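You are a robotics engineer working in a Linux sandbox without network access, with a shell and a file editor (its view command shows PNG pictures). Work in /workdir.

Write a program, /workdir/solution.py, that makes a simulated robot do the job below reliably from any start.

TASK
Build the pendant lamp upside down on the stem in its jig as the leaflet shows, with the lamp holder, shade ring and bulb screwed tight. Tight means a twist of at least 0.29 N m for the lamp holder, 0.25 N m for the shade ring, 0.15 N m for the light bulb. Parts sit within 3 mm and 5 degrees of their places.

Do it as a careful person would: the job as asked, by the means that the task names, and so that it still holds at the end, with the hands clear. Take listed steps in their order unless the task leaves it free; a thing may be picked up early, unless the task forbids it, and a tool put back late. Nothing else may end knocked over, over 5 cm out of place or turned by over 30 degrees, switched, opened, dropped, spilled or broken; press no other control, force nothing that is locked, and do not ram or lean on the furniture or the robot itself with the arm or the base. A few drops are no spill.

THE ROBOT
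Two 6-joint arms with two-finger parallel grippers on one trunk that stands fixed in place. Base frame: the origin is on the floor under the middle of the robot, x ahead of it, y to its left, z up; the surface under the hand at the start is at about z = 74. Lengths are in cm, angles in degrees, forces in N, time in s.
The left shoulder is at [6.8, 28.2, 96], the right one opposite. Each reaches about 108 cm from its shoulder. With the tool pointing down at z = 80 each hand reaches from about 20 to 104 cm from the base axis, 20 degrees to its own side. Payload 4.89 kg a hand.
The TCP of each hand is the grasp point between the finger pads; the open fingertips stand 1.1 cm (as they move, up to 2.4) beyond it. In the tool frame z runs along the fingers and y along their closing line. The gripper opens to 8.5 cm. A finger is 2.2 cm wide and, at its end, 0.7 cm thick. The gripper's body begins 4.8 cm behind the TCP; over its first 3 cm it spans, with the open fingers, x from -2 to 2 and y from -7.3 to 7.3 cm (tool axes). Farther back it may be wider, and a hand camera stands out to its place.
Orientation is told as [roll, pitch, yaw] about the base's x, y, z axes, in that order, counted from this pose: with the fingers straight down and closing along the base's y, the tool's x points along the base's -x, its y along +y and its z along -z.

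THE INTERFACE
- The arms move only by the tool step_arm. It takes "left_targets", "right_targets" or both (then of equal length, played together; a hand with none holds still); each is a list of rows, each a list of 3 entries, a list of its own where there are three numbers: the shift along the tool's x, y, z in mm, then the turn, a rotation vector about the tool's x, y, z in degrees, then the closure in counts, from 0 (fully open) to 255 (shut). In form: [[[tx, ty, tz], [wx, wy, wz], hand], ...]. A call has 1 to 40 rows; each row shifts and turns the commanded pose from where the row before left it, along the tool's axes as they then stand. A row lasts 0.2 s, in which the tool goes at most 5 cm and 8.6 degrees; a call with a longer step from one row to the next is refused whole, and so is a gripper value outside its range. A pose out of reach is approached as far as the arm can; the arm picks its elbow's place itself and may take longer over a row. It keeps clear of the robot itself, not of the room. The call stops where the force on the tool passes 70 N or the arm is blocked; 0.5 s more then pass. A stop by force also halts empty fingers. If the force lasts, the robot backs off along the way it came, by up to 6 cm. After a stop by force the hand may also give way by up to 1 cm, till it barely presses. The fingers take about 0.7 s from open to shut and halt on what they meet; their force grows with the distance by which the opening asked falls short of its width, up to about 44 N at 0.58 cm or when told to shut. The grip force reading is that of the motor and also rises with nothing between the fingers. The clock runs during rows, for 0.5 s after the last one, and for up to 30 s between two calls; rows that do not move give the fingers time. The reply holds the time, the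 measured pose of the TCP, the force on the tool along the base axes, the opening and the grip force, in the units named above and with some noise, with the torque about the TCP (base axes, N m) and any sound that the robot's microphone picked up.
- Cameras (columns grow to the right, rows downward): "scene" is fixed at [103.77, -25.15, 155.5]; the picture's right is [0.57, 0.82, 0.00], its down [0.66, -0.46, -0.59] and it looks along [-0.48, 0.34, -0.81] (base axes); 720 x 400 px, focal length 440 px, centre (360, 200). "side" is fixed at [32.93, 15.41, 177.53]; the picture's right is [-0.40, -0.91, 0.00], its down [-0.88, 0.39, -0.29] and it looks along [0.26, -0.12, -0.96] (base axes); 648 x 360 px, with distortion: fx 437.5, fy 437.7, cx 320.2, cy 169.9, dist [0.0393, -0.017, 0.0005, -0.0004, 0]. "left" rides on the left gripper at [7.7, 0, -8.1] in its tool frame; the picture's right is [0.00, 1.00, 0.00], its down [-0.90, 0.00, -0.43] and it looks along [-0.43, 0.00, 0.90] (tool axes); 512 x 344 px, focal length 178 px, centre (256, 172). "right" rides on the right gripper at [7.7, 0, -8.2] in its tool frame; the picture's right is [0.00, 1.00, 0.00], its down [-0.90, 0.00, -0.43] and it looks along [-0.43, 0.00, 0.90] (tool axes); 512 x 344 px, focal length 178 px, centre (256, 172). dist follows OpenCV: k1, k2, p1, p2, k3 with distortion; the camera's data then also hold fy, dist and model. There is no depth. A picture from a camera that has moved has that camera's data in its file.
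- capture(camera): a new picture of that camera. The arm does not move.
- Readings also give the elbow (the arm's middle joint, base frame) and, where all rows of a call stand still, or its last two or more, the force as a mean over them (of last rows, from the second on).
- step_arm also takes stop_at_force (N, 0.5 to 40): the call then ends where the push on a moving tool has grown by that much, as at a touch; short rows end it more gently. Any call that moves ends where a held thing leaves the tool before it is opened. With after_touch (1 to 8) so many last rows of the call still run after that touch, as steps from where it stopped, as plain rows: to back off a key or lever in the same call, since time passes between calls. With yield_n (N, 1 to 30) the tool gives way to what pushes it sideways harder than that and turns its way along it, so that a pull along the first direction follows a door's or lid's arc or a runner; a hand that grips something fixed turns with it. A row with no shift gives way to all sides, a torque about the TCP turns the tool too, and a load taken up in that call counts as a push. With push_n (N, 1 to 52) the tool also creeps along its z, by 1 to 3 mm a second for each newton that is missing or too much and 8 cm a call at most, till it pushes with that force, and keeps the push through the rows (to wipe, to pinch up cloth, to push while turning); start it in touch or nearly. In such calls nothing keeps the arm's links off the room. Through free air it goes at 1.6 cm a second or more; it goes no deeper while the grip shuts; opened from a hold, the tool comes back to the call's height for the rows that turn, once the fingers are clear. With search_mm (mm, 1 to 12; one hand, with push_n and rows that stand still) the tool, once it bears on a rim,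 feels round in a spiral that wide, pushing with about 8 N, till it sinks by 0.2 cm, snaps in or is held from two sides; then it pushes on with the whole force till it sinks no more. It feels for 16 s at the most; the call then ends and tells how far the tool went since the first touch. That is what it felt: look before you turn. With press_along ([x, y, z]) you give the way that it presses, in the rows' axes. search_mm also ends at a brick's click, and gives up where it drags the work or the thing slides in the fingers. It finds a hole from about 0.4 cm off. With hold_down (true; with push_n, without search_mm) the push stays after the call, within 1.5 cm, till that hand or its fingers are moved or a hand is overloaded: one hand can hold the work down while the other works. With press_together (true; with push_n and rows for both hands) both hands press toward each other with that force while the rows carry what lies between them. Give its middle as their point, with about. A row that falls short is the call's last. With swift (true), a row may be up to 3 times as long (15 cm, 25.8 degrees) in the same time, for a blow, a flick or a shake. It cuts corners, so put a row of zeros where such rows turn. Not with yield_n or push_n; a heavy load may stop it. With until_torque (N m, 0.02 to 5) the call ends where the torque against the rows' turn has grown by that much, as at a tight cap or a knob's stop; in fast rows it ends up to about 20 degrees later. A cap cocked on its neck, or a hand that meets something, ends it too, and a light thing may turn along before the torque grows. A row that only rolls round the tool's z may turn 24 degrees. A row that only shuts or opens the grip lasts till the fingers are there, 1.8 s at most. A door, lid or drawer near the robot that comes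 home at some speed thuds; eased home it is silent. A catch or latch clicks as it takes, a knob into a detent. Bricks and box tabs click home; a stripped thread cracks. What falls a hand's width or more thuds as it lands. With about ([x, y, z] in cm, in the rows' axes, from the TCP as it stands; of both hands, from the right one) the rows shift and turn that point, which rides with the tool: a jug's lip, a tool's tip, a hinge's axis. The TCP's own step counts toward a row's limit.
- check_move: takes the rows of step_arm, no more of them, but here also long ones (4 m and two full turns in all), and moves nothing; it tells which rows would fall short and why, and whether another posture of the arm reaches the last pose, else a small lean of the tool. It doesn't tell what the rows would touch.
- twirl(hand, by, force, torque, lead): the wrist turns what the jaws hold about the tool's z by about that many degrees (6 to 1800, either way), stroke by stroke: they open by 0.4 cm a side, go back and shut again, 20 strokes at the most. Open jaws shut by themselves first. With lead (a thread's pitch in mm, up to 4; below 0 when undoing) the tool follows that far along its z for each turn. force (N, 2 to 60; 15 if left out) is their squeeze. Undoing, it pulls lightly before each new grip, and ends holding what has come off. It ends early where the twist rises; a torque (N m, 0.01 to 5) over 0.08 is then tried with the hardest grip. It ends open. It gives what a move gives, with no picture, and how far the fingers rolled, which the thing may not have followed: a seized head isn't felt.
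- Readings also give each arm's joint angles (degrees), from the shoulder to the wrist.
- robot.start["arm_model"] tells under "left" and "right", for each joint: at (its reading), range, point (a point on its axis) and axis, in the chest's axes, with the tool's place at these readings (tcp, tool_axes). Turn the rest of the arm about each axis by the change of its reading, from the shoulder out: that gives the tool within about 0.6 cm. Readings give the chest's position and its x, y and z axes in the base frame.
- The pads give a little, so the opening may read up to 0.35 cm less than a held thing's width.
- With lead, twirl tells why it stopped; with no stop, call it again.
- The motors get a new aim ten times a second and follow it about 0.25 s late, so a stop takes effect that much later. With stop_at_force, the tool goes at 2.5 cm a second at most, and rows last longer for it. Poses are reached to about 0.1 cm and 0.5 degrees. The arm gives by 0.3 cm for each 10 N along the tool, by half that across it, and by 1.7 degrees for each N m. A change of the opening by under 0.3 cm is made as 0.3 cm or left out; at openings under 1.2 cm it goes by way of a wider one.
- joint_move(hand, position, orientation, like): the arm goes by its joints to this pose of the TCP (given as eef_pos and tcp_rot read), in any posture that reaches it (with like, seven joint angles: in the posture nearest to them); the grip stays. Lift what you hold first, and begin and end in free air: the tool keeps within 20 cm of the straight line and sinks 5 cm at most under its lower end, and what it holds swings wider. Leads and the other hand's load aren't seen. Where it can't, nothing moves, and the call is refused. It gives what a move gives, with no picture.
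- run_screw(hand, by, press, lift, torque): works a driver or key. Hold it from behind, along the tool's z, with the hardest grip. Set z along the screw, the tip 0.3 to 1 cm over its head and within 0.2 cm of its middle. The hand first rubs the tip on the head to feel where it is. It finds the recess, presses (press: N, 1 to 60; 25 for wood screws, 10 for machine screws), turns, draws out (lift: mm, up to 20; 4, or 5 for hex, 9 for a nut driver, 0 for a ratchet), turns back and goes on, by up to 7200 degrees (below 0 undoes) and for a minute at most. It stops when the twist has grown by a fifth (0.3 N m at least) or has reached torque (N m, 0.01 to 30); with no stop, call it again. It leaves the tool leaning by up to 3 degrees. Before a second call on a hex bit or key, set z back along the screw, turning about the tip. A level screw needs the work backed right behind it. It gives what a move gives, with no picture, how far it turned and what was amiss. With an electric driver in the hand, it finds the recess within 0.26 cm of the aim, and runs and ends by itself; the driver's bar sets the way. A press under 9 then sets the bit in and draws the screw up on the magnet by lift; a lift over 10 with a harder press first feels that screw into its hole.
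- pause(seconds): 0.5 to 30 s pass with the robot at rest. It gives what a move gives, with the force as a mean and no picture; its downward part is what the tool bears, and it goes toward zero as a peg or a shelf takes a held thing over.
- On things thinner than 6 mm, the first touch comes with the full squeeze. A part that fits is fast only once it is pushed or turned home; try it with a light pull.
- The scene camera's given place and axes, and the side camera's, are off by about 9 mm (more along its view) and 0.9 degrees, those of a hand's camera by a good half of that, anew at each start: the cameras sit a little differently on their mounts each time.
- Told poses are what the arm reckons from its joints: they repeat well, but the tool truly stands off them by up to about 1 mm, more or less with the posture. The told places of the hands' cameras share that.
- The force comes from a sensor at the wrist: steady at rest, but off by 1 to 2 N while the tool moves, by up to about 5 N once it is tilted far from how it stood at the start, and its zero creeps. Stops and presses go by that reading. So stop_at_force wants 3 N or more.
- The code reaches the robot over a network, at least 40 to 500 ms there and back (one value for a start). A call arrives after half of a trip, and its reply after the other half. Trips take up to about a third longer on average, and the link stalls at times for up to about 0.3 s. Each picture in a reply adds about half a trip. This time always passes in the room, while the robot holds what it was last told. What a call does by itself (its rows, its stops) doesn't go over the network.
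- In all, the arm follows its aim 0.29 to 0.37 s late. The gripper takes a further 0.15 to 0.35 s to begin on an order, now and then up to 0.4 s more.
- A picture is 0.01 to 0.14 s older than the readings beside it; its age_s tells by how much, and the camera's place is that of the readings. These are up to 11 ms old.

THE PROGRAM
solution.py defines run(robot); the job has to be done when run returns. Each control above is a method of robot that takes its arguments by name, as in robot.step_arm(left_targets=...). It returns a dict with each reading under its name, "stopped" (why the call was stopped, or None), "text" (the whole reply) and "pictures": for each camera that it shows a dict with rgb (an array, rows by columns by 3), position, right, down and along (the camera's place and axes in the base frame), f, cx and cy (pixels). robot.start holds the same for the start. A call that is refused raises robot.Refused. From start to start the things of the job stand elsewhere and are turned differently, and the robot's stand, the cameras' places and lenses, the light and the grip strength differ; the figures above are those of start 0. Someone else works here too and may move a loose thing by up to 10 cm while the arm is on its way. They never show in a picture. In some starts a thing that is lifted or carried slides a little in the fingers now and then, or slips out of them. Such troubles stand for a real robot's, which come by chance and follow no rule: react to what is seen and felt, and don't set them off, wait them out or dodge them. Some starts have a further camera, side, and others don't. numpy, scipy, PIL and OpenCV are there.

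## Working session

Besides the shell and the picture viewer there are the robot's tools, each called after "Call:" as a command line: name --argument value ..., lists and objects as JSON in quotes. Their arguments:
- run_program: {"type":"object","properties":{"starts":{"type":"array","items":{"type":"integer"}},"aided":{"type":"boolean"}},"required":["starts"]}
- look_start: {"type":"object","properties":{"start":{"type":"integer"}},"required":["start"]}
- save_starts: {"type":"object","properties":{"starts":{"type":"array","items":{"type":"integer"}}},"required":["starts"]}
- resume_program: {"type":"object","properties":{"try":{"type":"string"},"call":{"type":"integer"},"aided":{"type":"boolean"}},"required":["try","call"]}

Start 0 reads:
time_s: 0.0
left_eef_pos: [64.08, 32.12, 100.79]
left_tcp_rot: [0.0, 0.1, 0.0]
left_ft_force: [0.0, 0.0, 0.0]
left_ft_torque: [0.0, 0.0, 0.0]
left_finger_gap: 8.51
left_finger_force: 0.0
left_joint angles: [-3.5, 13.8, 0.0, 94.4, 108.2, 90.1, -3.5]
left_elbow: [16.21, 41.91, 137.31]
right_eef_pos: [64.24, -21.4, 108.33]
right_tcp_rot: [0.0, 0.0, 0.0]
right_ft_force: [0.0, 0.0, 0.0]
right_ft_torque: [0.0, 0.0, 0.0]
right_finger_gap: 8.51
right_finger_force: 0.1
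right_joint angles: [7.0, 15.5, 0.0, 80.9, 96.5, 90.0, 6.9]
right_elbow: [17.2, -39.9, 136.99]
chest position: [-0.01, 0.0, 96.01]
chest axes: [[1.0, 0.0, 0.0], [0.0, 1.0, 0.0], [0.0, 0.0, 1.0]]
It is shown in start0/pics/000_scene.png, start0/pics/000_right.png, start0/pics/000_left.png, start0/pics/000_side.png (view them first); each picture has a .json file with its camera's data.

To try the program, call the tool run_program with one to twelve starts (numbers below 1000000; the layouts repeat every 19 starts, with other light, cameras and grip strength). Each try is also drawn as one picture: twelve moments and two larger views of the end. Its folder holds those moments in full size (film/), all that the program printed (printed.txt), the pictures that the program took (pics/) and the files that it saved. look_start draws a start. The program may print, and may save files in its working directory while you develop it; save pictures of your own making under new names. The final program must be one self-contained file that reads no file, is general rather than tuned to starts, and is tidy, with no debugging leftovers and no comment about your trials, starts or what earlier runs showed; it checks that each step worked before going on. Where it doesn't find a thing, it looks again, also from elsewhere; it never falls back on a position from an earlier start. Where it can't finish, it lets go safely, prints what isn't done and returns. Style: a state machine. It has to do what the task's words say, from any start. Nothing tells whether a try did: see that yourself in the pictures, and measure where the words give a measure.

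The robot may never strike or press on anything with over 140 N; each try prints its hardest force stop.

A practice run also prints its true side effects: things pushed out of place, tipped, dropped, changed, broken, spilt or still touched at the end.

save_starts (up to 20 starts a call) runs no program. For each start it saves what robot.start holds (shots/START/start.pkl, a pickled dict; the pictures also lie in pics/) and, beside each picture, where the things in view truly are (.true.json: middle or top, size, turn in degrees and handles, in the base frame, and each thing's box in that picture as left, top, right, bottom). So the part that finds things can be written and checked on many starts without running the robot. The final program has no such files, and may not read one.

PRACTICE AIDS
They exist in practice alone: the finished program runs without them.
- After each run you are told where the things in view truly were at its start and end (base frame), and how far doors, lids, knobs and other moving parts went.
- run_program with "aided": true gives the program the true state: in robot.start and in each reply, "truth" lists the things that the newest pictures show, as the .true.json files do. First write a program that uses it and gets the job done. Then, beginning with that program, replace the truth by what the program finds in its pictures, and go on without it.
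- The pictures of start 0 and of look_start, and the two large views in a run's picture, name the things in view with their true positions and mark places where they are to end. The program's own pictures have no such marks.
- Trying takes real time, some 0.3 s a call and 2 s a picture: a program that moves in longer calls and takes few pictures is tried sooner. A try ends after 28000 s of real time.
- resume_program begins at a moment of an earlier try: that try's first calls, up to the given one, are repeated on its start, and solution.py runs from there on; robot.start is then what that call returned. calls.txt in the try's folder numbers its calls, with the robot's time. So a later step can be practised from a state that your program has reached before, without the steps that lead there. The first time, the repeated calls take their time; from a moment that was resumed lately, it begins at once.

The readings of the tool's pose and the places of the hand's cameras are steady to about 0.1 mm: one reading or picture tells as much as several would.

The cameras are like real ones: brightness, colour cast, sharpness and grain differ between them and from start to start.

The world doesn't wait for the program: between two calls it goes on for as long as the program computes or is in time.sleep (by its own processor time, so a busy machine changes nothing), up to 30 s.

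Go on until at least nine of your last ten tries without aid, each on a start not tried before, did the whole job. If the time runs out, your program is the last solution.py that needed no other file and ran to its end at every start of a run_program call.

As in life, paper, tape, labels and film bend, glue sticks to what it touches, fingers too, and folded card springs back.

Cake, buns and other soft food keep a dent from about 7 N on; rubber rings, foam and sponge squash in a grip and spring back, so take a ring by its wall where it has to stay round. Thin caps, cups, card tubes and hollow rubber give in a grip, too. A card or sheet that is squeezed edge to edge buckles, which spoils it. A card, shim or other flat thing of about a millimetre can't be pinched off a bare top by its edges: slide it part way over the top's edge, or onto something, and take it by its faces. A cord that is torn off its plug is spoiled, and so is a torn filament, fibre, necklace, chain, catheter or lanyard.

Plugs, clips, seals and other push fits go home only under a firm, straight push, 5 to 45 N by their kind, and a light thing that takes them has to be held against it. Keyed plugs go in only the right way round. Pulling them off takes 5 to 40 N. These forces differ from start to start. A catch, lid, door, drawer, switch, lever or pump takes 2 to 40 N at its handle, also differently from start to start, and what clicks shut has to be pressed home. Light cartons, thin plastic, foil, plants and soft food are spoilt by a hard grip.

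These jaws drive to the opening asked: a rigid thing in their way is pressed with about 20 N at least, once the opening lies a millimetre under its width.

```bash
cd /workdir; ls -laR . | head -50; cat start0/pics/*.json; python3 --version; nproc; free -g
```

```text
.:
total 16
drwxr-xr-x  4 agent agent 4096 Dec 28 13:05 .
drwxr-xr-x 22 root  root  4096 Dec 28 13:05 ..
drwxr-xr-x  2 agent agent 4096 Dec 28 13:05 pics
drwxr-xr-x  3 agent agent 4096 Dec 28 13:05 start0

./pics:
total 8
drwxr-xr-x 2 agent agent 4096 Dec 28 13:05 .
drwxr-xr-x 4 agent agent 4096 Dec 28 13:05 ..

./start0:
total 12
drwxr-xr-x 3 agent agent 4096 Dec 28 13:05 .
drwxr-xr-x 4 agent agent 4096 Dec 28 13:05 ..
drwxr-xr-x 2 agent agent 4096 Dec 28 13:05 pics

./start0/pics:
total 1236
drwxr-xr-x 2 agent agent   4096 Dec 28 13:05 .
drwxr-xr-x 3 agent agent   4096 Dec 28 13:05 ..
-rw-r--r-- 1 agent agent    192 Jan  1  1970 000_left.json
-rw-r--r-- 1 agent agent 253197 Jan  1  1970 000_left.png
-rw-r--r-- 1 agent agent    194 Jan  1  1970 000_right.json
-rw-r--r-- 1 agent agent 244807 Jan  1  1970 000_right.png
-rw-r--r-- 1 agent agent    194 Jan  1  1970 000_scene.json
-rw-r--r-- 1 agent agent 452569 Jan  1  1970 000_scene.png
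-rw-r--r-- 1 agent agent    275 Jan  1  1970 000_side.json
-rw-r--r-- 1 agent agent 286688 Jan  1  1970 000_side.png
{"position": [56.42, 32.09, 108.9], "right": [-0.0004, 1.0, 0.0007], "down": [0.9029, 0.0001, 0.4296], "along": [0.4296, 0.0008, -0.9029], "f": 177.7, "cx": 256.0, "cy": 172.0, "age_s": 0.039}{"position": [56.64, -21.41, 116.42], "right": [-0.0005, 1.0, 0.0001], "down": [0.9025, 0.0004, 0.4306], "along": [0.4306, 0.0003, -0.9025], "f": 177.7, "cx": 256.0, "cy": 172.0, "age_s": 0.033}{"position": [103.77, -25.15, 155.5], "right": [0.5714, 0.8206, 0.0], "down": [0.662, -0.461, -0.5909], "along": [-0.4849, 0.3377, -0.8067], "f": 440.4, "cx": 360.0, "cy": 200.0, "age_s": 0.028}{"position": [32.93, 15.41, 177.53], "right": [-0.4041, -0.9147, 0.0], "down": [-0.8766, 0.3873, -0.2856], "along": [0.2613, -0.1154, -0.9583], "f": 437.5, "cx": 320.2, "cy": 169.9, "fy": 437.7, "dist": [0.0393, -0.017, 0.0005, -0.0004, 0], "model": "radial", "age_s": 0.025}Python 3.13.15
2
               total        used        free      shared  buff/cache   available
Mem:               3           0           3           0           0           3
Swap:              0           0           0
```

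View /workdir/start0/pics/000_scene.png

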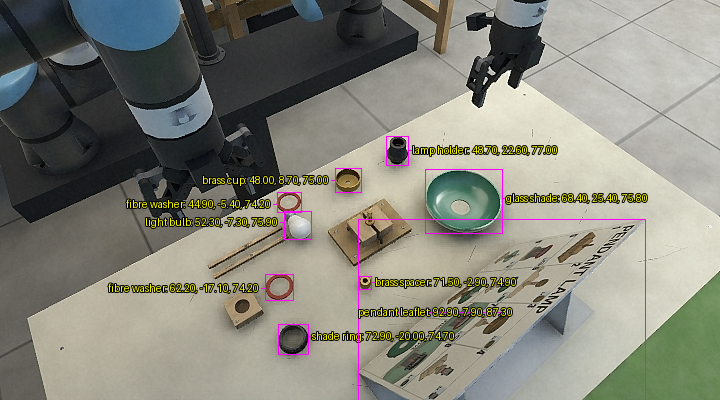

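View /workdir/start0/pics/000_right.png

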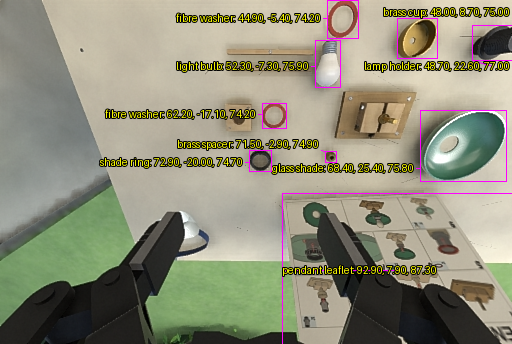

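View /workdir/start0/pics/000_left.png

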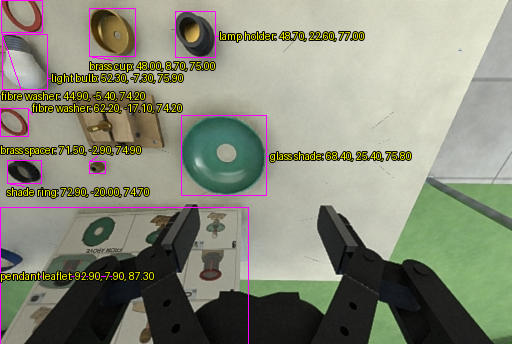

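View /workdir/start0/pics/000_side.png

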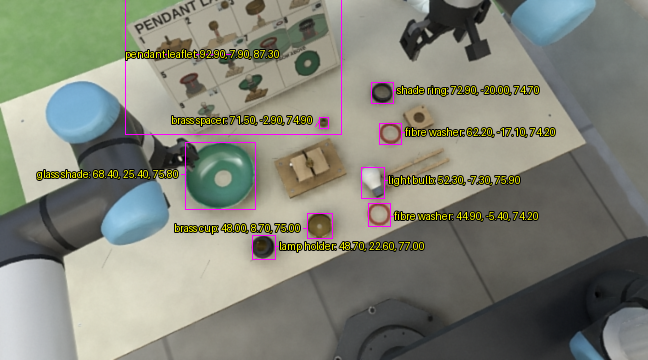

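Call:
save_starts --starts '[0,1,2,3,4,5,6,7,8,9,10,11,12,13,14,15,16,17,18]'

```text
shots/0: start.pkl, pics/000_scene.true.json, pics/000_right.true.json, pics/000_left.true.json, pics/000_side.true.json
shots/1: start.pkl, pics/000_scene.true.json, pics/000_right.true.json, pics/000_left.true.json, pics/000_side.true.json
shots/2: start.pkl, pics/000_scene.true.json, pics/000_right.true.json, pics/000_left.true.json, pics/000_side.true.json
shots/3: start.pkl, pics/000_scene.true.json, pics/000_right.true.json, pics/000_left.true.json, pics/000_side.true.json
shots/4: start.pkl, pics/000_scene.true.json, pics/000_right.true.json, pics/000_left.true.json, pics/000_side.true.json
shots/5: start.pkl, pics/000_scene.true.json, pics/000_right.true.json, pics/000_left.true.json, pics/000_side.true.json
shots/6: start.pkl, pics/000_scene.true.json, pics/000_right.true.json, pics/000_left.true.json, pics/000_side.true.json
shots/7: start.pkl, pics/000_scene.true.json, pics/000_right.true.json, pics/000_left.true.json, pics/000_side.true.json
shots/8: start.pkl, pics/000_scene.true.json, pics/000_right.true.json, pics/000_left.true.json, pics/000_side.true.json
shots/9: start.pkl, pics/000_scene.true.json, pics/000_right.true.json, pics/000_left.true.json, pics/000_side.true.json
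shots/10: start.pkl, pics/000_scene.true.json, pics/000_right.true.json, pics/000_left.true.json, pics/000_side.true.json
shots/11: start.pkl, pics/000_scene.true.json, pics/000_right.true.json, pics/000_left.true.json, pics/000_side.true.json
shots/12: start.pkl, pics/000_scene.true.json, pics/000_right.true.json, pics/000_left.true.json, pics/000_side.true.json
shots/13: start.pkl, pics/000_scene.true.json, pics/000_right.true.json, pics/000_left.true.json, pics/000_side.true.json
shots/14: start.pkl, pics/000_scene.true.json, pics/000_right.true.json, pics/000_left.true.json, pics/000_side.true.json
shots/15: start.pkl, pics/000_scene.true.json, pics/000_right.true.json, pics/000_left.true.json, pics/000_side.true.json
shots/16: start.pkl, pics/000_scene.true.json, pics/000_right.true.json, pics/000_left.true.json, pics/000_side.true.json
shots/17: start.pkl, pics/000_scene.true.json, pics/000_right.true.json, pics/000_left.true.json, pics/000_side.true.json
shots/18: start.pkl, pics/000_scene.true.json, pics/000_right.true.json, pics/000_left.true.json, pics/000_side.true.json
```

```bash
cd /workdir; ls -R shots/0; cat shots/0/pics/000_scene.true.json; echo; python3 -c "
import pickle
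s=pickle.load(open('shots/0/start.pkl','rb'))
for k,v in s.items():
    if k=='pictures':
        for c,p in v.items():
            print(c,{a:(b if a!='rgb' else b.shape) for a,b in p.items()})
    else: print(k,repr(v))
"; pip list 2>/dev/null
```

```text
shots/0:
pics
start.pkl

shots/0/pics:
000_left.json
000_left.png
000_left.true.json
000_right.json
000_right.png
000_right.true.json
000_scene.json
000_scene.png
000_scene.true.json
000_side.json
000_side.png
000_side.true.json
{"time_s": 0.0, "things": [{"name": "brass spacer", "centre": [71.5, -2.9, 74.9], "size": [2.4, 2.4, 1.8], "yaw": -50.0, "tilt": 0, "foot_top_z": [74.0, 75.8], "box": [359, 276, 371, 289]}, {"name": "brass cup", "centre": [48.0, 8.7, 75.0], "size": [5.8, 5.8, 2.0], "yaw": -126.0, "tilt": 0, "foot_top_z": [74.0, 76.0], "box": [335, 168, 361, 192]}, {"name": "fibre washer", "centre": [44.9, -5.4, 74.2], "size": [5.5, 5.5, 0.4], "yaw": -90.0, "tilt": 0, "foot_top_z": [74.0, 74.4], "box": [277, 192, 301, 212]}, {"name": "fibre washer", "centre": [62.2, -17.1, 74.2], "size": [5.5, 5.5, 0.4], "yaw": -97.0, "tilt": 0, "foot_top_z": [74.0, 74.4], "box": [265, 274, 293, 300]}, {"name": "glass shade", "centre": [68.4, 25.4, 75.8], "size": [16.4, 16.0, 3.6], "yaw": 113.0, "tilt": 0, "foot_top_z": [74.0, 77.6], "box": [425, 169, 502, 233]}, {"name": "lamp holder", "centre": [48.7, 22.6, 77.0], "size": [5.2, 5.2, 6.0], "yaw": -176.0, "tilt": 0, "foot_top_z": [74.0, 80.0], "box": [386, 136, 408, 165]}, {"name": "shade ring", "centre": [72.9, -20.0, 74.7], "size": [5.5, 5.5, 1.5], "yaw": 126.0, "tilt": 0, "foot_top_z": [74.0, 75.5], "box": [278, 324, 308, 354]}, {"name": "light bulb", "centre": [52.3, -7.3, 75.9], "size": [4.5, 4.5, 7.7], "yaw": 115.0, "tilt": 80, "foot_top_z": [72.3, 79.5], "box": [284, 211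, 311, 239]}, {"name": "pendant leaflet", "centre": [92.9, 7.9, 87.3], "size": [42.0, 19.3, 26.5], "yaw": -86.0, "tilt": 0, "foot_top_z": [74.0, 100.5], "box": [358, 219, 645, 400]}]}
stopped None
text 'time_s: 0.0\nleft_eef_pos: [64.08, 32.12, 100.79]\nleft_tcp_rot: [0.0, 0.1, 0.0]\nleft_ft_force: [0.0, 0.0, 0.0]\nleft_ft_torque: [0.0, 0.0, 0.0]\nleft_finger_gap: 8.51\nleft_finger_force: 0.0\nleft_joint angles: [-3.5, 13.8, 0.0, 94.4, 108.2, 90.1, -3.5]\nleft_elbow: [16.21, 41.91, 137.31]\nright_eef_pos: [64.24, -21.4, 108.33]\nright_tcp_rot: [0.0, 0.0, 0.0]\nright_ft_force: [0.0, 0.0, 0.0]\nright_ft_torque: [0.0, 0.0, 0.0]\nright_finger_gap: 8.51\nright_finger_force: 0.1\nright_joint angles: [7.0, 15.5, 0.0, 80.9, 96.5, 90.0, 6.9]\nright_elbow: [17.2, -39.9, 136.99]\nchest position: [-0.01, 0.0, 96.01]\nchest axes: [[1.0, 0.0, 0.0], [0.0, 1.0, 0.0], [0.0, 0.0, 1.0]]'
time_s 0.0
left_eef_pos [64.08, 32.12, 100.79]
left_tcp_rot [0.0, 0.1, 0.0]
left_ft_force [0.0, 0.0, 0.0]
left_ft_torque [0.0, 0.0, 0.0]
left_finger_gap 8.51
left_finger_force 0.0
left_joint angles [-3.5, 13.8, 0.0, 94.4, 108.2, 90.1, -3.5]
left_elbow [16.21, 41.91, 137.31]
right_eef_pos [64.24, -21.4, 108.33]
right_tcp_rot [0.0, 0.0, 0.0]
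right_ft_force [0.0, 0.0, 0.0]
right_ft_torque [0.0, 0.0, 0.0]
right_finger_gap 8.51
right_finger_force 0.1
right_joint angles [7.0, 15.5, 0.0, 80.9, 96.5, 90.0, 6.9]
right_elbow [17.2, -39.9, 136.99]
chest position [-0.01, 0.0, 96.01]
chest axes [[1.0, 0.0, 0.0], [0.0, 1.0, 0.0], [0.0, 0.0, 1.0]]
scene {'position': array([103.77, -25.15, 155.5 ]), 'right': array([0.5714, 0.8206, 0.    ]), 'down': array([ 0.662 , -0.461 , -0.5909]), 'along': array([-0.4849,  0.3377, -0.8067]), 'f': 440.4, 'cx': 360.0, 'cy': 200.0, 'age_s': 0.028, 'rgb': (400, 720, 3)}
right {'position': array([ 56.64, -21.41, 116.42]), 'right': array([-5.e-04,  1.e+00,  1.e-04]), 'down': array([9.025e-01, 4.000e-04, 4.306e-01]), 'along': array([ 4.306e-01,  3.000e-04, -9.025e-01]), 'f': 177.7, 'cx': 256.0, 'cy': 172.0, 'age_s': 0.033, 'rgb': (344, 512, 3)}
left {'position': array([ 56.42,  32.09, 108.9 ]), 'right': array([-4.e-04,  1.e+00,  7.e-04]), 'down': array([9.029e-01, 1.000e-04, 4.296e-01]), 'along': array([ 4.296e-01,  8.000e-04, -9.029e-01]), 'f': 177.7, 'cx': 256.0, 'cy': 172.0, 'age_s': 0.039, 'rgb': (344, 512, 3)}
side {'position': array([ 32.93,  15.41, 177.53]), 'right': array([-0.4041, -0.9147,  0.    ]), 'down': array([-0.8766,  0.3873, -0.2856]), 'along': array([ 0.2613, -0.1154, -0.9583]), 'f': 437.5, 'cx': 320.2, 'cy': 169.9, 'fy': 437.7, 'dist': array([ 0.0393, -0.017 ,  0.0005, -0.0004,  0.    ]), 'model': 'radial', 'age_s': 0.025, 'rgb': (360, 648, 3)}
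arm_model {'left': {'at': [-3.47, 13.85, 0.0, 94.39, 108.18, 90.05, -3.48], 'range': [[-170.0, 170.0], [-95.0, 112.0], [0.0, 0.0], [2.0, 164.0], [-66.0, 273.0], [-170.0, 170.0], [-175.0, 175.0]], 'point': [[6.0, 42.0, 0.0], [6.84, 28.23, 0.0], [6.84, 28.23, 0.0], [16.2, 41.92, 41.26], [53.36, 44.17, 29.0], [54.13, 31.5, 29.0], [64.1, 32.11, 18.99]], 'axis': [[0.0, 0.0, -1.0], [-0.0606, 0.9982, 0.0], [0.0, 0.0, 0.0], [-0.0606, 0.9982, 0.0], [0.0606, -0.9982, 0.0], [0.9982, 0.0606, -0.001], [0.0011, -0.0008, 1.0]], 'slides': [False, False, False, False, False, False, False], 'tcp': [64.09, 32.12, 4.78], 'tool_axes': [[-1.0, 0.0001, 0.0011], [0.0001, 1.0, 0.0008], [-0.0011, 0.0008, -1.0]]}, 'right': {'at': [6.95, 15.52, 0.0, 80.94, 96.45, 90.0, 6.94], 'range': [[-170.0, 170.0], [-95.0, 112.0], [0.0, 0.0], [2.0, 164.0], [-66.0, 273.0], [-170.0, 170.0], [-175.0, 175.0]], 'point': [[6.0, -42.0, 0.0], [4.33, -28.3, 0.0], [4.33, -28.3, 0.0], [17.2, -39.93, 40.95], [55.87, -35.21, 36.54], [54.33, -22.61, 36.54], [64.25, -21.39, 26.54]], 'axis': [[0.0, 0.0, 1.0], [-0.1211, 0.9926, 0.0], [0.0, 0.0, 0.0], [-0.1211, 0.9926, 0.0], [0.1211, -0.9926, 0.0], [-0.9926, -0.1211, 0.0001], [-0.0001, 0.0001, -1.0]], 'slides': [False, False, False, False, False, False, False], 'tcp': [64.25, -21.39, 12.34], 'tool_axes': [[-1.0, -0.0003, 0.0001], [-0.0003, 1.0, 0.0001], [-0.0001, 0.0001, -1.0]]}}
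```

```bash
cd /workdir; python3 -c "
import pickle,json,glob
import numpy as np
for i in range(19):
    s=pickle.load(open(f'shots/{i}/start.pkl','rb'))
    print('==',i,s['left_eef_pos'],s['left_tcp_rot'],s['right_eef_pos'],s['right_tcp_rot'],s['chest position'], {c:(p['rgb'].shape[:2],p['f'],np.round(p['position']).tolist(), 'dist' in p) for c,p in s['pictures'].items()})
    T={}
    for f in glob.glob(f'shots/{i}/pics/*.true.json'):
        for t in json.load(open(f))['things']:
            T[(t['name'],tuple(t['centre']))]=t
    for k in sorted(T): 
        t=T[k]; print('   ',t['name'],t['centre'],t['size'],t['yaw'],t['tilt'],t['foot_top_z'],{a:b for a,b in t.items() if a not in ('name','centre','size','yaw','tilt','foot_top_z','box')})
"; python3 -c "
import numpy,scipy,cv2,PIL;print(numpy.__version__,scipy.__version__,cv2.__version__,PIL.__version__)"; python3 -c "import torch" ; python3 -c "import sklearn"; python3 -c "import matplotlib"; python3 -c "import mujoco"; which gcc g++ cc
```

```text
== 0 [64.08, 32.12, 100.79] [0.0, 0.1, 0.0] [64.24, -21.4, 108.33] [0.0, 0.0, 0.0] [-0.01, 0.0, 96.01] {'scene': ((400, 720), 440.4, [104.0, -25.0, 156.0], False), 'right': ((344, 512), 177.7, [57.0, -21.0, 116.0], False), 'left': ((344, 512), 177.7, [56.0, 32.0, 109.0], False), 'side': ((360, 648), 437.5, [33.0, 15.0, 178.0], True)}
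    brass cup [48.0, 8.7, 75.0] [5.8, 5.8, 2.0] -126.0 0 [74.0, 76.0] {}
    brass spacer [71.5, -2.9, 74.9] [2.4, 2.4, 1.8] -50.0 0 [74.0, 75.8] {}
    fibre washer [44.9, -5.4, 74.2] [5.5, 5.5, 0.4] -90.0 0 [74.0, 74.4] {}
    fibre washer [62.2, -17.1, 74.2] [5.5, 5.5, 0.4] -97.0 0 [74.0, 74.4] {}
    glass shade [68.4, 25.4, 75.8] [16.4, 16.0, 3.6] 113.0 0 [74.0, 77.6] {}
    lamp holder [48.7, 22.6, 77.0] [5.2, 5.2, 6.0] -176.0 0 [74.0, 80.0] {}
    light bulb [52.3, -7.3, 75.9] [4.5, 4.5, 7.7] 115.0 80 [72.3, 79.5] {}
    pendant leaflet [92.9, 7.9, 87.3] [42.0, 19.3, 26.5] -86.0 0 [74.0, 100.5] {}
    shade ring [72.9, -20.0, 74.7] [5.5, 5.5, 1.5] 126.0 0 [74.0, 75.5] {}
== 1 [63.51, 19.04, 108.82] [-0.1, 0.0, 0.1] [54.71, -30.89, 110.35] [0.0, 0.0, 0.0] [0.01, -0.01, 95.98] {'scene': ((400, 720), 549.5, [102.0, 53.0, 193.0], False), 'right': ((344, 512), 177.7, [47.0, -31.0, 118.0], False), 'left': ((344, 512), 177.7, [56.0, 19.0, 117.0], False), 'side': ((360, 648), 504.6, [11.0, 4.0, 211.0], True)}
    brass cup [74.8, 3.3, 75.0] [5.8, 5.8, 2.0] -166.0 0 [74.0, 76.0] {}
    brass spacer [71.9, -10.5, 74.9] [2.4, 2.4, 1.8] 73.0 0 [74.0, 75.8] {}
    fibre washer [45.0, -32.2, 74.2] [5.5, 5.5, 0.4] -90.0 0 [74.0, 74.4] {}
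    fibre washer [47.4, -16.8, 74.2] [5.5, 5.5, 0.4] -80.0 0 [74.0, 74.4] {}
    glass shade [66.3, 29.8, 75.8] [16.4, 16.0, 3.6] -8.0 0 [74.0, 77.6] {}
    lamp holder [49.7, 5.1, 77.0] [5.2, 5.2, 6.0] -96.0 0 [74.0, 80.0] {}
    light bulb [60.8, -39.8, 75.9] [4.5, 4.5, 7.7] 54.0 80 [72.7, 79.1] {}
    pendant leaflet [90.9, 3.6, 87.3] [42.0, 19.3, 26.5] -93.0 0 [74.0, 100.5] {}
    shade ring [70.1, -25.3, 74.7] [5.5, 5.5, 1.5] 131.0 0 [74.0, 75.5] {}
== 2 [60.55, 25.06, 110.25] [0.0, 0.0, 0.0] [54.1, -14.64, 107.58] [0.0, 0.0, 0.0] [-0.0, -0.01, 95.99] {'scene': ((400, 720), 526.4, [29.0, 74.0, 151.0], False), 'right': ((344, 512), 177.7, [46.0, -15.0, 116.0], False), 'left': ((344, 512), 177.7, [53.0, 25.0, 118.0], False), 'side': ((360, 648), 504.6, [137.0, -26.0, 176.0], True)}
    brass cup [44.7, 31.7, 75.0] [5.8, 5.8, 2.0] 86.0 0 [74.0, 76.0] {}
    brass spacer [67.5, -7.2, 74.9] [2.4, 2.4, 1.8] 71.0 0 [74.0, 75.8] {}
    fibre washer [51.5, -22.1, 75.0] [5.5, 5.5, 0.4] -96.0 0 [74.8, 75.2] {}
    fibre washer [61.1, -16.0, 74.2] [5.5, 5.5, 0.4] -91.0 0 [74.0, 74.4] {}
    glass shade [64.8, 24.1, 75.8] [16.4, 16.0, 3.6] 163.0 0 [74.0, 77.6] {}
    lamp holder [56.4, 45.3, 77.0] [5.2, 5.2, 6.0] 152.0 0 [74.0, 80.0] {}
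    light bulb [71.2, -19.0, 75.9] [4.5, 4.5, 7.7] 120.0 80 [73.0, 78.8] {}
    pendant leaflet [91.0, 13.5, 87.3] [42.0, 19.3, 26.5] -85.0 0 [74.0, 100.5] {}
    shade ring [48.0, 6.3, 74.7] [5.5, 5.5, 1.5] -86.0 0 [74.0, 75.5] {}
== 3 [55.11, 10.43, 101.58] [0.0, 0.0, 0.0] [50.74, -23.79, 110.07] [0.0, 0.0, 0.0] [0.0, 0.01, 96.01] {'scene': ((400, 720), 549.5, [137.0, -27.0, 154.0], False), 'right': ((344, 512), 177.7, [43.0, -24.0, 118.0], False), 'left': ((344, 512), 177.7, [47.0, 10.0, 110.0], False), 'side': ((360, 648), 438.4, [29.0, -80.0, 153.0], True)}
    brass cup [65.3, 18.2, 75.0] [5.8, 5.8, 2.0] -28.0 0 [74.0, 76.0] {}
    brass spacer [73.6, -14.0, 74.9] [2.4, 2.4, 1.8] -161.0 0 [74.0, 75.8] {}
    fibre washer [53.2, -16.8, 74.2] [5.5, 5.5, 0.4] -109.0 0 [74.0, 74.4] {}
    fibre washer [61.3, -26.8, 74.2] [5.5, 5.5, 0.4] -85.0 0 [74.0, 74.4] {}
    glass shade [64.1, 42.6, 75.8] [16.4, 16.0, 3.6] -163.0 0 [74.0, 77.6] {}
    lamp holder [57.0, 7.9, 77.0] [5.2, 5.2, 6.0] 73.0 0 [74.0, 80.0] {}
    light bulb [48.1, -6.7, 75.9] [4.5, 4.5, 7.7] 165.0 80 [72.4, 79.5] {}
    pendant leaflet [92.9, 5.7, 87.3] [42.0, 19.3, 26.5] -77.0 0 [74.0, 100.5] {}
    shade ring [49.6, -45.9, 74.7] [5.5, 5.5, 1.5] -1.0 0 [74.0, 75.5] {}
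== 4 [55.31, 34.22, 106.99] [0.0, -0.1, 0.1] [65.34, -13.9, 101.91] [0.0, 0.0, 0.0] [0.02, 0.01, 95.99] {'scene': ((400, 720), 549.5, [8.0, 99.0, 163.0], False), 'right': ((344, 512), 177.7, [58.0, -14.0, 110.0], False), 'left': ((344, 512), 177.7, [48.0, 34.0, 115.0], False), 'side': ((360, 648), 417.9, [106.0, 56.0, 144.0], True)}
    brass cup [48.2, 2.8, 75.0] [5.8, 5.8, 2.0] -19.0 0 [74.0, 76.0] {}
    brass spacer [60.5, 39.5, 74.9] [2.4, 2.4, 1.8] 101.0 0 [74.0, 75.8] {}
    fibre washer [53.5, -29.7, 74.9] [5.5, 5.5, 0.4] -94.0 16 [74.0, 75.9] {}
    fibre washer [60.8, -18.6, 74.2] [5.5, 5.5, 0.4] -102.0 0 [74.0, 74.4] {}
    glass shade [63.9, 21.8, 75.8] [16.4, 16.0, 3.6] 59.0 0 [74.0, 77.6] {}
    lamp holder [46.3, 21.7, 77.0] [5.2, 5.2, 6.0] 22.0 0 [74.0, 80.0] {}
    light bulb [70.2, -38.9, 75.9] [4.5, 4.5, 7.7] 29.0 80 [72.4, 79.4] {}
    pendant leaflet [91.9, 13.2, 87.3] [42.0, 19.3, 26.5] -92.0 0 [74.0, 100.5] {}
    shade ring [45.0, -9.2, 74.7] [5.5, 5.5, 1.5] 44.0 0 [74.0, 75.5] {}
== 5 [52.34, 19.86, 107.28] [0.0, 0.1, 0.0] [52.78, -28.43, 104.17] [0.0, 0.0, 0.0] [0.02, 0.01, 95.99] {'scene': ((400, 720), 529.4, [2.0, 32.0, 159.0], False), 'right': ((344, 512), 177.7, [45.0, -28.0, 112.0], False), 'left': ((344, 512), 177.7, [45.0, 20.0, 115.0], False), 'side': ((360, 648), 442.0, [122.0, -23.0, 150.0], True)}
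    brass cup [47.8, -14.5, 75.0] [5.8, 5.8, 2.0] -114.0 0 [74.0, 76.0] {}
    brass spacer [49.2, 28.7, 74.9] [2.4, 2.4, 1.8] -162.0 0 [74.0, 75.8] {}
    fibre washer [52.0, -37.5, 74.8] [5.5, 5.5, 0.4] -85.0 12 [73.9, 75.7] {}
    fibre washer [64.4, -20.2, 74.2] [5.5, 5.5, 0.4] -103.0 0 [74.0, 74.4] {}
    glass shade [49.5, 7.0, 75.8] [16.4, 16.0, 3.6] -49.0 0 [74.0, 77.6] {}
    lamp holder [71.2, 8.3, 77.0] [5.2, 5.2, 6.0] 99.0 0 [74.0, 80.0] {}
    light bulb [72.9, -30.0, 75.9] [4.5, 4.5, 7.7] 52.0 80 [72.4, 79.5] {}
    shade ring [44.0, -31.7, 74.7] [5.5, 5.5, 1.5] -20.0 0 [74.0, 75.5] {}
== 6 [62.51, 29.45, 104.26] [0.0, 0.0, 0.0] [57.54, -18.63, 106.82] [0.0, 0.0, 0.0] [-0.0, -0.01, 95.99] {'scene': ((400, 720), 549.5, [4.0, 100.0, 150.0], False), 'right': ((344, 512), 177.7, [50.0, -19.0, 115.0], False), 'left': ((344, 512), 177.7, [55.0, 29.0, 112.0], False), 'side': ((360, 648), 504.6, [-12.0, -76.0, 150.0], True)}
    brass cup [43.7, 27.3, 75.0] [5.8, 5.8, 2.0] 66.0 0 [74.0, 76.0] {}
    brass spacer [51.1, -4.9, 74.9] [2.4, 2.4, 1.8] -65.0 0 [74.0, 75.8] {}
    fibre washer [51.8, -27.7, 75.0] [5.5, 5.5, 0.4] -88.0 0 [74.8, 75.2] {}
    fibre washer [56.4, -20.3, 74.2] [5.5, 5.5, 0.4] -87.0 0 [74.0, 74.4] {}
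    glass shade [66.8, 33.5, 75.8] [16.4, 16.0, 3.6] -70.0 0 [74.0, 77.6] {}
    lamp holder [47.1, 38.1, 77.0] [5.2, 5.2, 6.0] 157.0 0 [74.0, 80.0] {}
    light bulb [58.7, 14.4, 75.9] [4.5, 4.5, 7.7] -164.0 80 [73.0, 78.8] {}
    pendant leaflet [91.4, 9.4, 87.3] [42.0, 19.3, 26.5] -96.0 0 [74.0, 100.5] {}
    shade ring [73.5, 5.5, 74.7] [5.5, 5.5, 1.5] -113.0 0 [74.0, 75.5] {}
== 7 [64.61, 18.37, 101.32] [0.1, -0.1, 0.2] [54.57, -37.26, 101.49] [0.0, -0.1, -0.1] [0.02, -0.0, 96.0] {'scene': ((400, 720), 511.7, [104.0, -58.0, 140.0], False), 'right': ((344, 512), 177.7, [47.0, -37.0, 110.0], False), 'left': ((344, 512), 177.7, [57.0, 18.0, 109.0], False), 'side': ((360, 648), 504.6, [18.0, 38.0, 162.0], True)}
    brass cup [50.2, -9.0, 75.0] [5.8, 5.8, 2.0] -146.0 0 [74.0, 76.0] {}
    brass spacer [54.6, -16.9, 74.9] [2.4, 2.4, 1.8] -111.0 0 [74.0, 75.8] {}
    fibre washer [51.4, -24.6, 75.0] [5.5, 5.5, 0.4] -91.0 0 [74.8, 75.2] {}
    fibre washer [53.3, -38.5, 74.7] [5.5, 5.5, 0.4] -66.0 10 [73.9, 75.4] {}
    glass shade [66.6, 16.1, 75.8] [16.4, 16.0, 3.6] -144.0 0 [74.0, 77.6] {}
    lamp holder [53.4, 33.8, 77.0] [5.2, 5.2, 6.0] 103.0 0 [74.0, 80.0] {}
    light bulb [75.4, -18.5, 75.9] [4.5, 4.5, 7.7] -20.0 80 [72.4, 79.5] {}
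    pendant leaflet [92.6, -6.1, 87.3] [42.0, 19.3, 26.5] -89.0 0 [74.0, 100.5] {}
    shade ring [62.1, -21.0, 74.7] [5.5, 5.5, 1.5] 74.0 0 [74.0, 75.5] {}
== 8 [55.01, 10.7, 108.7] [0.0, 0.0, 0.0] [58.33, -46.57, 109.68] [0.0, -0.1, 0.0] [-0.01, -0.0, 95.99] {'scene': ((400, 720), 487.5, [16.0, -73.0, 137.0], False), 'right': ((344, 512), 177.7, [51.0, -47.0, 118.0], False), 'left': ((344, 512), 177.7, [47.0, 11.0, 117.0], False), 'side': ((360, 648), 504.6, [3.0, 53.0, 137.0], True)}
    brass cup [46.4, 0.9, 75.0] [5.8, 5.8, 2.0] -135.0 0 [74.0, 76.0] {}
    brass spacer [50.5, -22.3, 74.9] [2.4, 2.4, 1.8] 126.0 0 [74.0, 75.8] {}
    fibre washer [51.5, -40.2, 75.0] [5.5, 5.5, 0.4] -86.0 0 [74.8, 75.2] {}
    fibre washer [60.3, -37.7, 74.2] [5.5, 5.5, 0.4] -72.0 0 [74.0, 74.4] {}
    glass shade [64.7, 23.4, 75.8] [16.4, 16.0, 3.6] 152.0 0 [74.0, 77.6] {}
    lamp holder [48.4, 23.6, 77.0] [5.2, 5.2, 6.0] -5.0 0 [74.0, 80.0] {}
    light bulb [74.1, -25.9, 75.9] [4.5, 4.5, 7.7] 21.0 80 [73.0, 78.8] {}
    shade ring [47.6, -10.1, 74.7] [5.5, 5.5, 1.5] 105.0 0 [74.0, 75.5] {}
== 9 [60.48, 32.66, 107.93] [-0.1, 0.0, 0.0] [58.07, -17.67, 104.8] [0.0, 0.1, 0.1] [-0.01, 0.0, 96.02] {'scene': ((400, 720), 549.5, [129.0, -29.0, 196.0], False), 'right': ((344, 512), 177.7, [50.0, -18.0, 113.0], False), 'left': ((344, 512), 177.7, [53.0, 33.0, 116.0], False), 'side': ((360, 648), 420.1, [20.0, 31.0, 186.0], True)}
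    brass cup [50.7, 14.3, 75.0] [5.8, 5.8, 2.0] -5.0 0 [74.0, 76.0] {}
    brass spacer [61.2, 24.6, 74.9] [2.4, 2.4, 1.8] -145.0 0 [74.0, 75.8] {}
    fibre washer [49.3, -6.8, 74.2] [5.5, 5.5, 0.4] -58.0 0 [74.0, 74.4] {}
    fibre washer [52.0, -25.9, 74.9] [5.5, 5.5, 0.4] -83.0 15 [73.7, 76.1] {}
    glass shade [59.3, 42.7, 75.8] [16.4, 16.0, 3.6] 28.0 0 [74.0, 77.6] {}
    lamp holder [72.9, 4.4, 77.0] [5.2, 5.2, 6.0] 171.0 0 [74.0, 80.0] {}
    light bulb [78.2, -29.0, 75.9] [4.5, 4.5, 7.7] -3.0 80 [72.4, 79.5] {}
    pendant leaflet [88.1, 0.0, 87.3] [42.0, 19.3, 26.5] -91.0 0 [74.0, 100.5] {}
    shade ring [42.9, -21.2, 74.7] [5.5, 5.5, 1.5] -148.0 0 [74.0, 75.5] {}
== 10 [50.57, 24.02, 105.48] [0.1, 0.1, 0.1] [67.44, -33.49, 105.64] [0.0, 0.0, 0.0] [0.0, -0.0, 95.99] {'scene': ((400, 720), 456.8, [82.0, 55.0, 159.0], False), 'right': ((344, 512), 177.7, [60.0, -33.0, 114.0], False), 'left': ((344, 512), 177.7, [43.0, 24.0, 114.0], False), 'side': ((360, 648), 504.6, [27.0, 99.0, 167.0], True)}
    brass cup [50.2, 1.9, 75.0] [5.8, 5.8, 2.0] -83.0 0 [74.0, 76.0] {}
    brass spacer [63.1, 17.6, 74.9] [2.4, 2.4, 1.8] 171.0 0 [74.0, 75.8] {}
    fibre washer [45.1, -16.4, 74.2] [5.5, 5.5, 0.4] -96.0 0 [74.0, 74.4] {}
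    fibre washer [54.9, -32.0, 74.7] [5.5, 5.5, 0.4] -91.0 11 [74.0, 75.4] {}
    glass shade [63.2, 32.9, 75.8] [16.4, 16.0, 3.6] -4.0 0 [74.0, 77.6] {}
    lamp holder [77.4, -5.0, 77.0] [5.2, 5.2, 6.0] 162.0 0 [74.0, 80.0] {}
    light bulb [74.8, -25.7, 75.9] [4.5, 4.5, 7.7] 39.0 80 [72.4, 79.5] {}
    safety goggles [97.1, -53.9, 77.7] [16.4, 15.9, 7.6] -65.0 1 [73.9, 81.6] {}
    shade ring [62.2, -23.1, 74.7] [5.5, 5.5, 1.5] 135.0 0 [74.0, 75.5] {}
== 11 [66.17, 31.79, 108.2] [0.0, 0.0, 0.0] [63.47, -26.26, 111.01] [0.0, 0.0, 0.0] [0.01, 0.01, 96.0] {'scene': ((400, 720), 469.5, [106.0, 49.0, 142.0], False), 'right': ((344, 512), 177.7, [56.0, -26.0, 119.0], False), 'left': ((344, 512), 177.7, [58.0, 32.0, 116.0], False), 'side': ((360, 648), 504.6, [-3.0, -75.0, 162.0], True)}
    brass cup [47.0, 5.7, 75.0] [5.8, 5.8, 2.0] 159.0 0 [74.0, 76.0] {}
    brass spacer [68.9, 8.5, 74.9] [2.4, 2.4, 1.8] -116.0 0 [74.0, 75.8] {}
    fibre washer [49.5, -34.2, 75.0] [5.5, 5.5, 0.4] -92.0 16 [74.0, 75.9] {}
    fibre washer [63.6, -24.9, 74.2] [5.5, 5.5, 0.4] -114.0 0 [74.0, 74.4] {}
    glass shade [70.3, 22.2, 75.8] [16.4, 16.0, 3.6] -112.0 0 [74.0, 77.6] {}
    lamp holder [48.7, 25.3, 77.0] [5.2, 5.2, 6.0] 48.0 0 [74.0, 80.0] {}
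    light bulb [42.1, -20.6, 75.9] [4.5, 4.5, 7.7] 179.0 80 [72.1, 79.7] {}
    shade ring [73.8, -9.9, 74.7] [5.5, 5.5, 1.5] -149.0 0 [74.0, 75.5] {}
== 12 [62.31, 26.43, 111.21] [0.0, 0.0, 0.0] [61.81, -27.3, 104.67] [0.0, 0.0, 0.0] [-0.02, -0.01, 96.0] {'scene': ((400, 720), 465.9, [22.0, 87.0, 138.0], False), 'right': ((344, 512), 177.7, [54.0, -27.0, 113.0], False), 'left': ((344, 512), 177.7, [55.0, 26.0, 119.0], False), 'side': ((360, 648), 478.8, [19.0, -66.0, 138.0], True)}
    brass cup [51.6, -6.3, 75.0] [5.8, 5.8, 2.0] 44.0 0 [74.0, 76.0] {}
    brass spacer [58.1, 19.6, 74.9] [2.4, 2.4, 1.8] -133.0 0 [74.0, 75.8] {}
    fibre washer [51.5, -19.0, 75.0] [5.5, 5.5, 0.4] -90.0 0 [74.8, 75.2] {}
    fibre washer [52.0, -27.1, 75.0] [5.5, 5.5, 0.4] -88.0 0 [74.8, 75.2] {}
    glass shade [61.9, 40.1, 75.8] [16.4, 16.0, 3.6] -104.0 0 [74.0, 77.6] {}
    lamp holder [50.4, 18.0, 77.0] [5.2, 5.2, 6.0] 63.0 0 [74.0, 80.0] {}
    light bulb [63.2, -20.7, 75.9] [4.5, 4.5, 7.7] 55.0 80 [72.2, 79.6] {}
    pendant leaflet [92.5, 11.3, 87.3] [42.0, 19.3, 26.5] -82.0 0 [74.0, 100.5] {}
    shade ring [43.8, -23.7, 74.7] [5.5, 5.5, 1.5] 170.0 0 [74.0, 75.5] {}
== 13 [55.42, 8.32, 104.6] [0.0, 0.0, 0.1] [61.28, -32.44, 103.24] [0.0, 0.0, 0.1] [0.01, -0.0, 96.0] {'scene': ((400, 720), 474.5, [26.0, 61.0, 143.0], False), 'right': ((344, 512), 177.7, [54.0, -32.0, 111.0], False), 'left': ((344, 512), 177.7, [48.0, 8.0, 113.0], False), 'side': ((360, 648), 504.6, [92.0, 86.0, 163.0], True)}
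    brass cup [46.2, 29.9, 75.0] [5.8, 5.8, 2.0] 89.0 0 [74.0, 76.0] {}
    brass spacer [46.2, -1.4, 74.9] [2.4, 2.4, 1.8] 9.0 0 [74.0, 75.8] {}
    fibre washer [49.6, -41.9, 74.7] [5.5, 5.5, 0.4] -84.0 10 [73.9, 75.4] {}
    fibre washer [63.1, -28.0, 74.2] [5.5, 5.5, 0.4] -89.0 0 [74.0, 74.4] {}
    glass shade [61.5, 11.7, 75.8] [16.4, 16.0, 3.6] -140.0 0 [74.0, 77.6] {}
    lamp holder [65.1, 28.4, 77.0] [5.2, 5.2, 6.0] -118.0 0 [74.0, 80.0] {}
    light bulb [76.1, -11.1, 75.9] [4.5, 4.5, 7.7] 4.0 80 [73.0, 78.8] {}
    pendant leaflet [92.2, -5.3, 87.3] [42.0, 19.3, 26.5] -93.0 0 [74.0, 100.5] {}
    shade ring [74.4, -24.8, 74.7] [5.5, 5.5, 1.5] -125.0 0 [74.0, 75.5] {}
== 14 [53.89, 15.39, 103.34] [0.0, 0.0, 0.1] [62.69, -34.73, 105.24] [0.0, -0.1, 0.0] [0.01, 0.0, 96.0] {'scene': ((400, 720), 549.5, [-22.0, -84.0, 155.0], False), 'right': ((344, 512), 177.7, [55.0, -35.0, 113.0], False), 'left': ((344, 512), 177.7, [46.0, 15.0, 111.0], False), 'side': ((360, 648), 484.6, [90.0, 47.0, 165.0], True)}
    brass cup [45.4, 8.9, 75.0] [5.8, 5.8, 2.0] 124.0 0 [74.0, 76.0] {}
    brass spacer [71.1, -13.4, 74.9] [2.4, 2.4, 1.8] 108.0 0 [74.0, 75.8] {}
    fibre washer [44.8, -20.3, 74.2] [5.5, 5.5, 0.4] -90.0 0 [74.0, 74.4] {}
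    fibre washer [46.6, -31.8, 74.2] [5.5, 5.5, 0.4] -87.0 0 [74.0, 74.4] {}
    glass shade [57.5, 27.0, 75.8] [16.4, 16.0, 3.6] -44.0 0 [74.0, 77.6] {}
    lamp holder [60.1, 7.3, 77.0] [5.2, 5.2, 6.0] -81.0 0 [74.0, 80.0] {}
    light bulb [62.6, -15.1, 75.9] [4.5, 4.5, 7.7] -19.0 80 [72.7, 79.1] {}
    pendant leaflet [90.5, -17.8, 87.3] [42.0, 19.3, 26.5] -84.0 0 [74.0, 100.5] {}
    shade ring [46.0, -6.8, 74.7] [5.5, 5.5, 1.5] 9.0 0 [74.0, 75.5] {}
== 15 [53.6, 16.47, 105.64] [0.0, 0.0, 0.0] [65.8, -34.88, 102.12] [0.0, 0.2, 0.1] [0.01, -0.01, 96.0] {'scene': ((400, 720), 478.6, [110.0, -45.0, 152.0], False), 'right': ((344, 512), 177.7, [58.0, -35.0, 110.0], False), 'left': ((344, 512), 177.7, [46.0, 16.0, 114.0], False), 'side': ((360, 648), 390.6, [43.0, 8.0, 182.0], True)}
    brass cup [47.8, 2.0, 75.0] [5.8, 5.8, 2.0] -152.0 0 [74.0, 76.0] {}
    brass spacer [62.7, 34.7, 74.9] [2.4, 2.4, 1.8] 63.0 0 [74.0, 75.8] {}
    fibre washer [51.6, -32.6, 75.0] [5.5, 5.5, 0.4] -81.0 0 [74.8, 75.2] {}
    fibre washer [57.2, -20.7, 74.2] [5.5, 5.5, 0.4] -107.0 0 [74.0, 74.4] {}
    glass shade [68.6, 18.3, 75.8] [16.4, 16.0, 3.6] -72.0 0 [74.0, 77.6] {}
    lamp holder [49.4, 25.0, 77.0] [5.2, 5.2, 6.0] -83.0 0 [74.0, 80.0] {}
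    light bulb [64.4, -23.0, 75.9] [4.5, 4.5, 7.7] 157.0 80 [72.1, 79.7] {}
    pendant leaflet [92.0, -16.7, 87.3] [42.0, 19.3, 26.5] -103.0 0 [74.0, 100.5] {}
    safety goggles [97.1, -53.9, 77.7] [16.4, 15.9, 7.6] -65.0 1 [73.9, 81.6] {}
    shade ring [49.6, -42.1, 74.7] [5.5, 5.5, 1.5] 75.0 0 [74.0, 75.5] {}
== 16 [54.93, 28.62, 103.85] [0.0, 0.0, 0.0] [59.68, -29.45, 103.63] [0.0, 0.0, 0.0] [-0.01, -0.01, 96.0] {'scene': ((400, 720), 549.5, [3.0, -65.0, 139.0], False), 'right': ((344, 512), 177.7, [52.0, -29.0, 112.0], False), 'left': ((344, 512), 177.7, [47.0, 29.0, 112.0], False), 'side': ((360, 648), 484.0, [9.0, 65.0, 139.0], True)}
    brass cup [50.8, -2.0, 75.0] [5.8, 5.8, 2.0] 125.0 0 [74.0, 76.0] {}
    brass spacer [42.6, 30.8, 74.9] [2.4, 2.4, 1.8] -160.0 0 [74.0, 75.8] {}
    fibre washer [54.6, -33.5, 74.7] [5.5, 5.5, 0.4] -95.0 10 [73.8, 75.5] {}
    fibre washer [62.1, -22.0, 74.2] [5.5, 5.5, 0.4] -97.0 0 [74.0, 74.4] {}
    glass shade [58.4, 20.4, 75.8] [16.4, 16.0, 3.6] -174.0 0 [74.0, 77.6] {}
    lamp holder [73.2, 11.7, 77.0] [5.2, 5.2, 6.0] -172.0 0 [74.0, 80.0] {}
    light bulb [72.8, -15.6, 75.9] [4.5, 4.5, 7.7] 44.0 80 [72.4, 79.5] {}
    pendant leaflet [90.3, -9.7, 87.3] [42.0, 19.3, 26.5] -91.0 0 [74.0, 100.5] {}
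    shade ring [75.2, -29.4, 74.7] [5.5, 5.5, 1.5] -70.0 0 [74.0, 75.5] {}
== 17 [62.67, 25.4, 103.43] [0.0, 0.0, 0.0] [52.29, -20.19, 108.44] [0.0, 0.0, 0.0] [0.02, 0.01, 96.01] {'scene': ((400, 720), 449.8, [13.0, 60.0, 135.0], False), 'right': ((344, 512), 177.7, [45.0, -20.0, 117.0], False), 'left': ((344, 512), 177.7, [55.0, 25.0, 112.0], False), 'side': ((360, 648), 445.2, [13.0, -63.0, 135.0], True)}
    brass cup [49.7, -14.3, 75.0] [5.8, 5.8, 2.0] 49.0 0 [74.0, 76.0] {}
    brass spacer [47.9, 4.0, 74.9] [2.4, 2.4, 1.8] 113.0 0 [74.0, 75.8] {}
    fibre washer [51.1, -34.7, 75.0] [5.5, 5.5, 0.4] -89.0 0 [74.8, 75.2] {}
    fibre washer [63.7, -18.8, 74.2] [5.5, 5.5, 0.4] -102.0 0 [74.0, 74.4] {}
    glass shade [65.9, 20.1, 75.8] [16.4, 16.0, 3.6] -163.0 0 [74.0, 77.6] {}
    lamp holder [47.5, 29.9, 77.0] [5.2, 5.2, 6.0] -121.0 0 [74.0, 80.0] {}
    light bulb [71.0, -28.9, 75.9] [4.5, 4.5, 7.7] 81.0 80 [72.3, 79.5] {}
    shade ring [74.8, -10.3, 74.7] [5.5, 5.5, 1.5] 87.0 0 [74.0, 75.5] {}
== 18 [61.35, 36.17, 106.66] [0.0, -0.1, 0.0] [65.44, -19.5, 102.45] [0.2, 0.1, 0.0] [-0.0, 0.01, 96.0] {'scene': ((400, 720), 506.7, [110.0, -12.0, 159.0], False), 'right': ((344, 512), 177.7, [58.0, -20.0, 111.0], False), 'left': ((344, 512), 177.7, [54.0, 36.0, 115.0], False), 'side': ((360, 648), 341.5, [33.0, -17.0, 177.0], True)}
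    brass cup [48.6, -8.9, 75.0] [5.8, 5.8, 2.0] 126.0 0 [74.0, 76.0] {}
    brass spacer [59.7, 18.2, 74.9] [2.4, 2.4, 1.8] -35.0 0 [74.0, 75.8] {}
    fibre washer [50.9, -29.0, 75.0] [5.5, 5.5, 0.4] -91.0 0 [74.8, 75.2] {}
    fibre washer [51.4, -20.0, 75.0] [5.5, 5.5, 0.4] -94.0 0 [74.8, 75.2] {}
    glass shade [52.1, 39.9, 75.8] [16.4, 16.0, 3.6] -48.0 0 [74.0, 77.6] {}
    lamp holder [65.7, 11.5, 77.0] [5.2, 5.2, 6.0] -94.0 0 [74.0, 80.0] {}
    light bulb [66.0, -16.4, 75.9] [4.5, 4.5, 7.7] 24.0 80 [72.3, 79.5] {}
    pendant leaflet [86.8, 12.1, 87.3] [42.0, 19.3, 26.5] -83.0 0 [74.0, 100.5] {}
    shade ring [51.0, 13.7, 74.7] [5.5, 5.5, 1.5] -122.0 0 [74.0, 75.5] {}
2.3.5 1.16.1 4.12.0 12.3.0Traceback (most recent call last):
  File "<string>", line 1, in <module>
    import torch
ModuleNotFoundError: No module named 'torch'
Traceback (most recent call last):
  File "<string>", line 1, in <module>
    import sklearn
ModuleNotFoundError: No module named 'sklearn'
Traceback (most recent call last):
  File "<string>", line 1, in <module>
    import matplotlib
ModuleNotFoundError: No module named 'matplotlib'
which: no gcc in (/usr/local/sbin:/usr/local/bin:/usr/sbin:/usr/bin:/sbin:/bin)
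which: no g++ in (/usr/local/sbin:/usr/local/bin:/usr/sbin:/usr/bin:/sbin:/bin)
which: no cc in (/usr/local/sbin:/usr/local/bin:/usr/sbin:/usr/bin:/sbin:/bin)
```

```bash
cd /workdir; mkdir -p v; cat > mont.py <<'E'
import sys,cv2,numpy as np
def mont(files,out,cols=2,scale=1.0,labels=None):
    ims=[cv2.imread(f) if isinstance(f,str) else f for f in files]
    ims=[cv2.resize(i,None,fx=scale,fy=scale,interpolation=cv2.INTER_CUBIC if scale>1 else cv2.INTER_AREA) for i in ims]
    h=max(i.shape[0] for i in ims);w=max(i.shape[1] for i in ims)
    rows=(len(ims)+cols-1)//cols
    M=np.zeros((h*rows,w*cols,3),np.uint8)
    for k,i in enumerate(ims):
        i=i.copy()
        lab=labels[k] if labels else (files[k][-28:] if isinstance(files[k],str) else str(k))
        cv2.putText(i,lab,(3,12),0,0.4,(0,255,255),1)
        M[k//cols*h:k//cols*h+i.shape[0],k%cols*w:k%cols*w+i.shape[1]]=i
    cv2.imwrite(out,M)
if __name__=='__main__':
    mont(sys.argv[4:],sys.argv[1],int(sys.argv[2]),float(sys.argv[3]))
E
python3 mont.py v/a.png 2 1 shots/{1,2,3,4,5,6}/pics/000_scene.png; python3 mont.py v/b.png 1 2.5 shots/0/pics/000_scene.png
```

```text
(no output)
```

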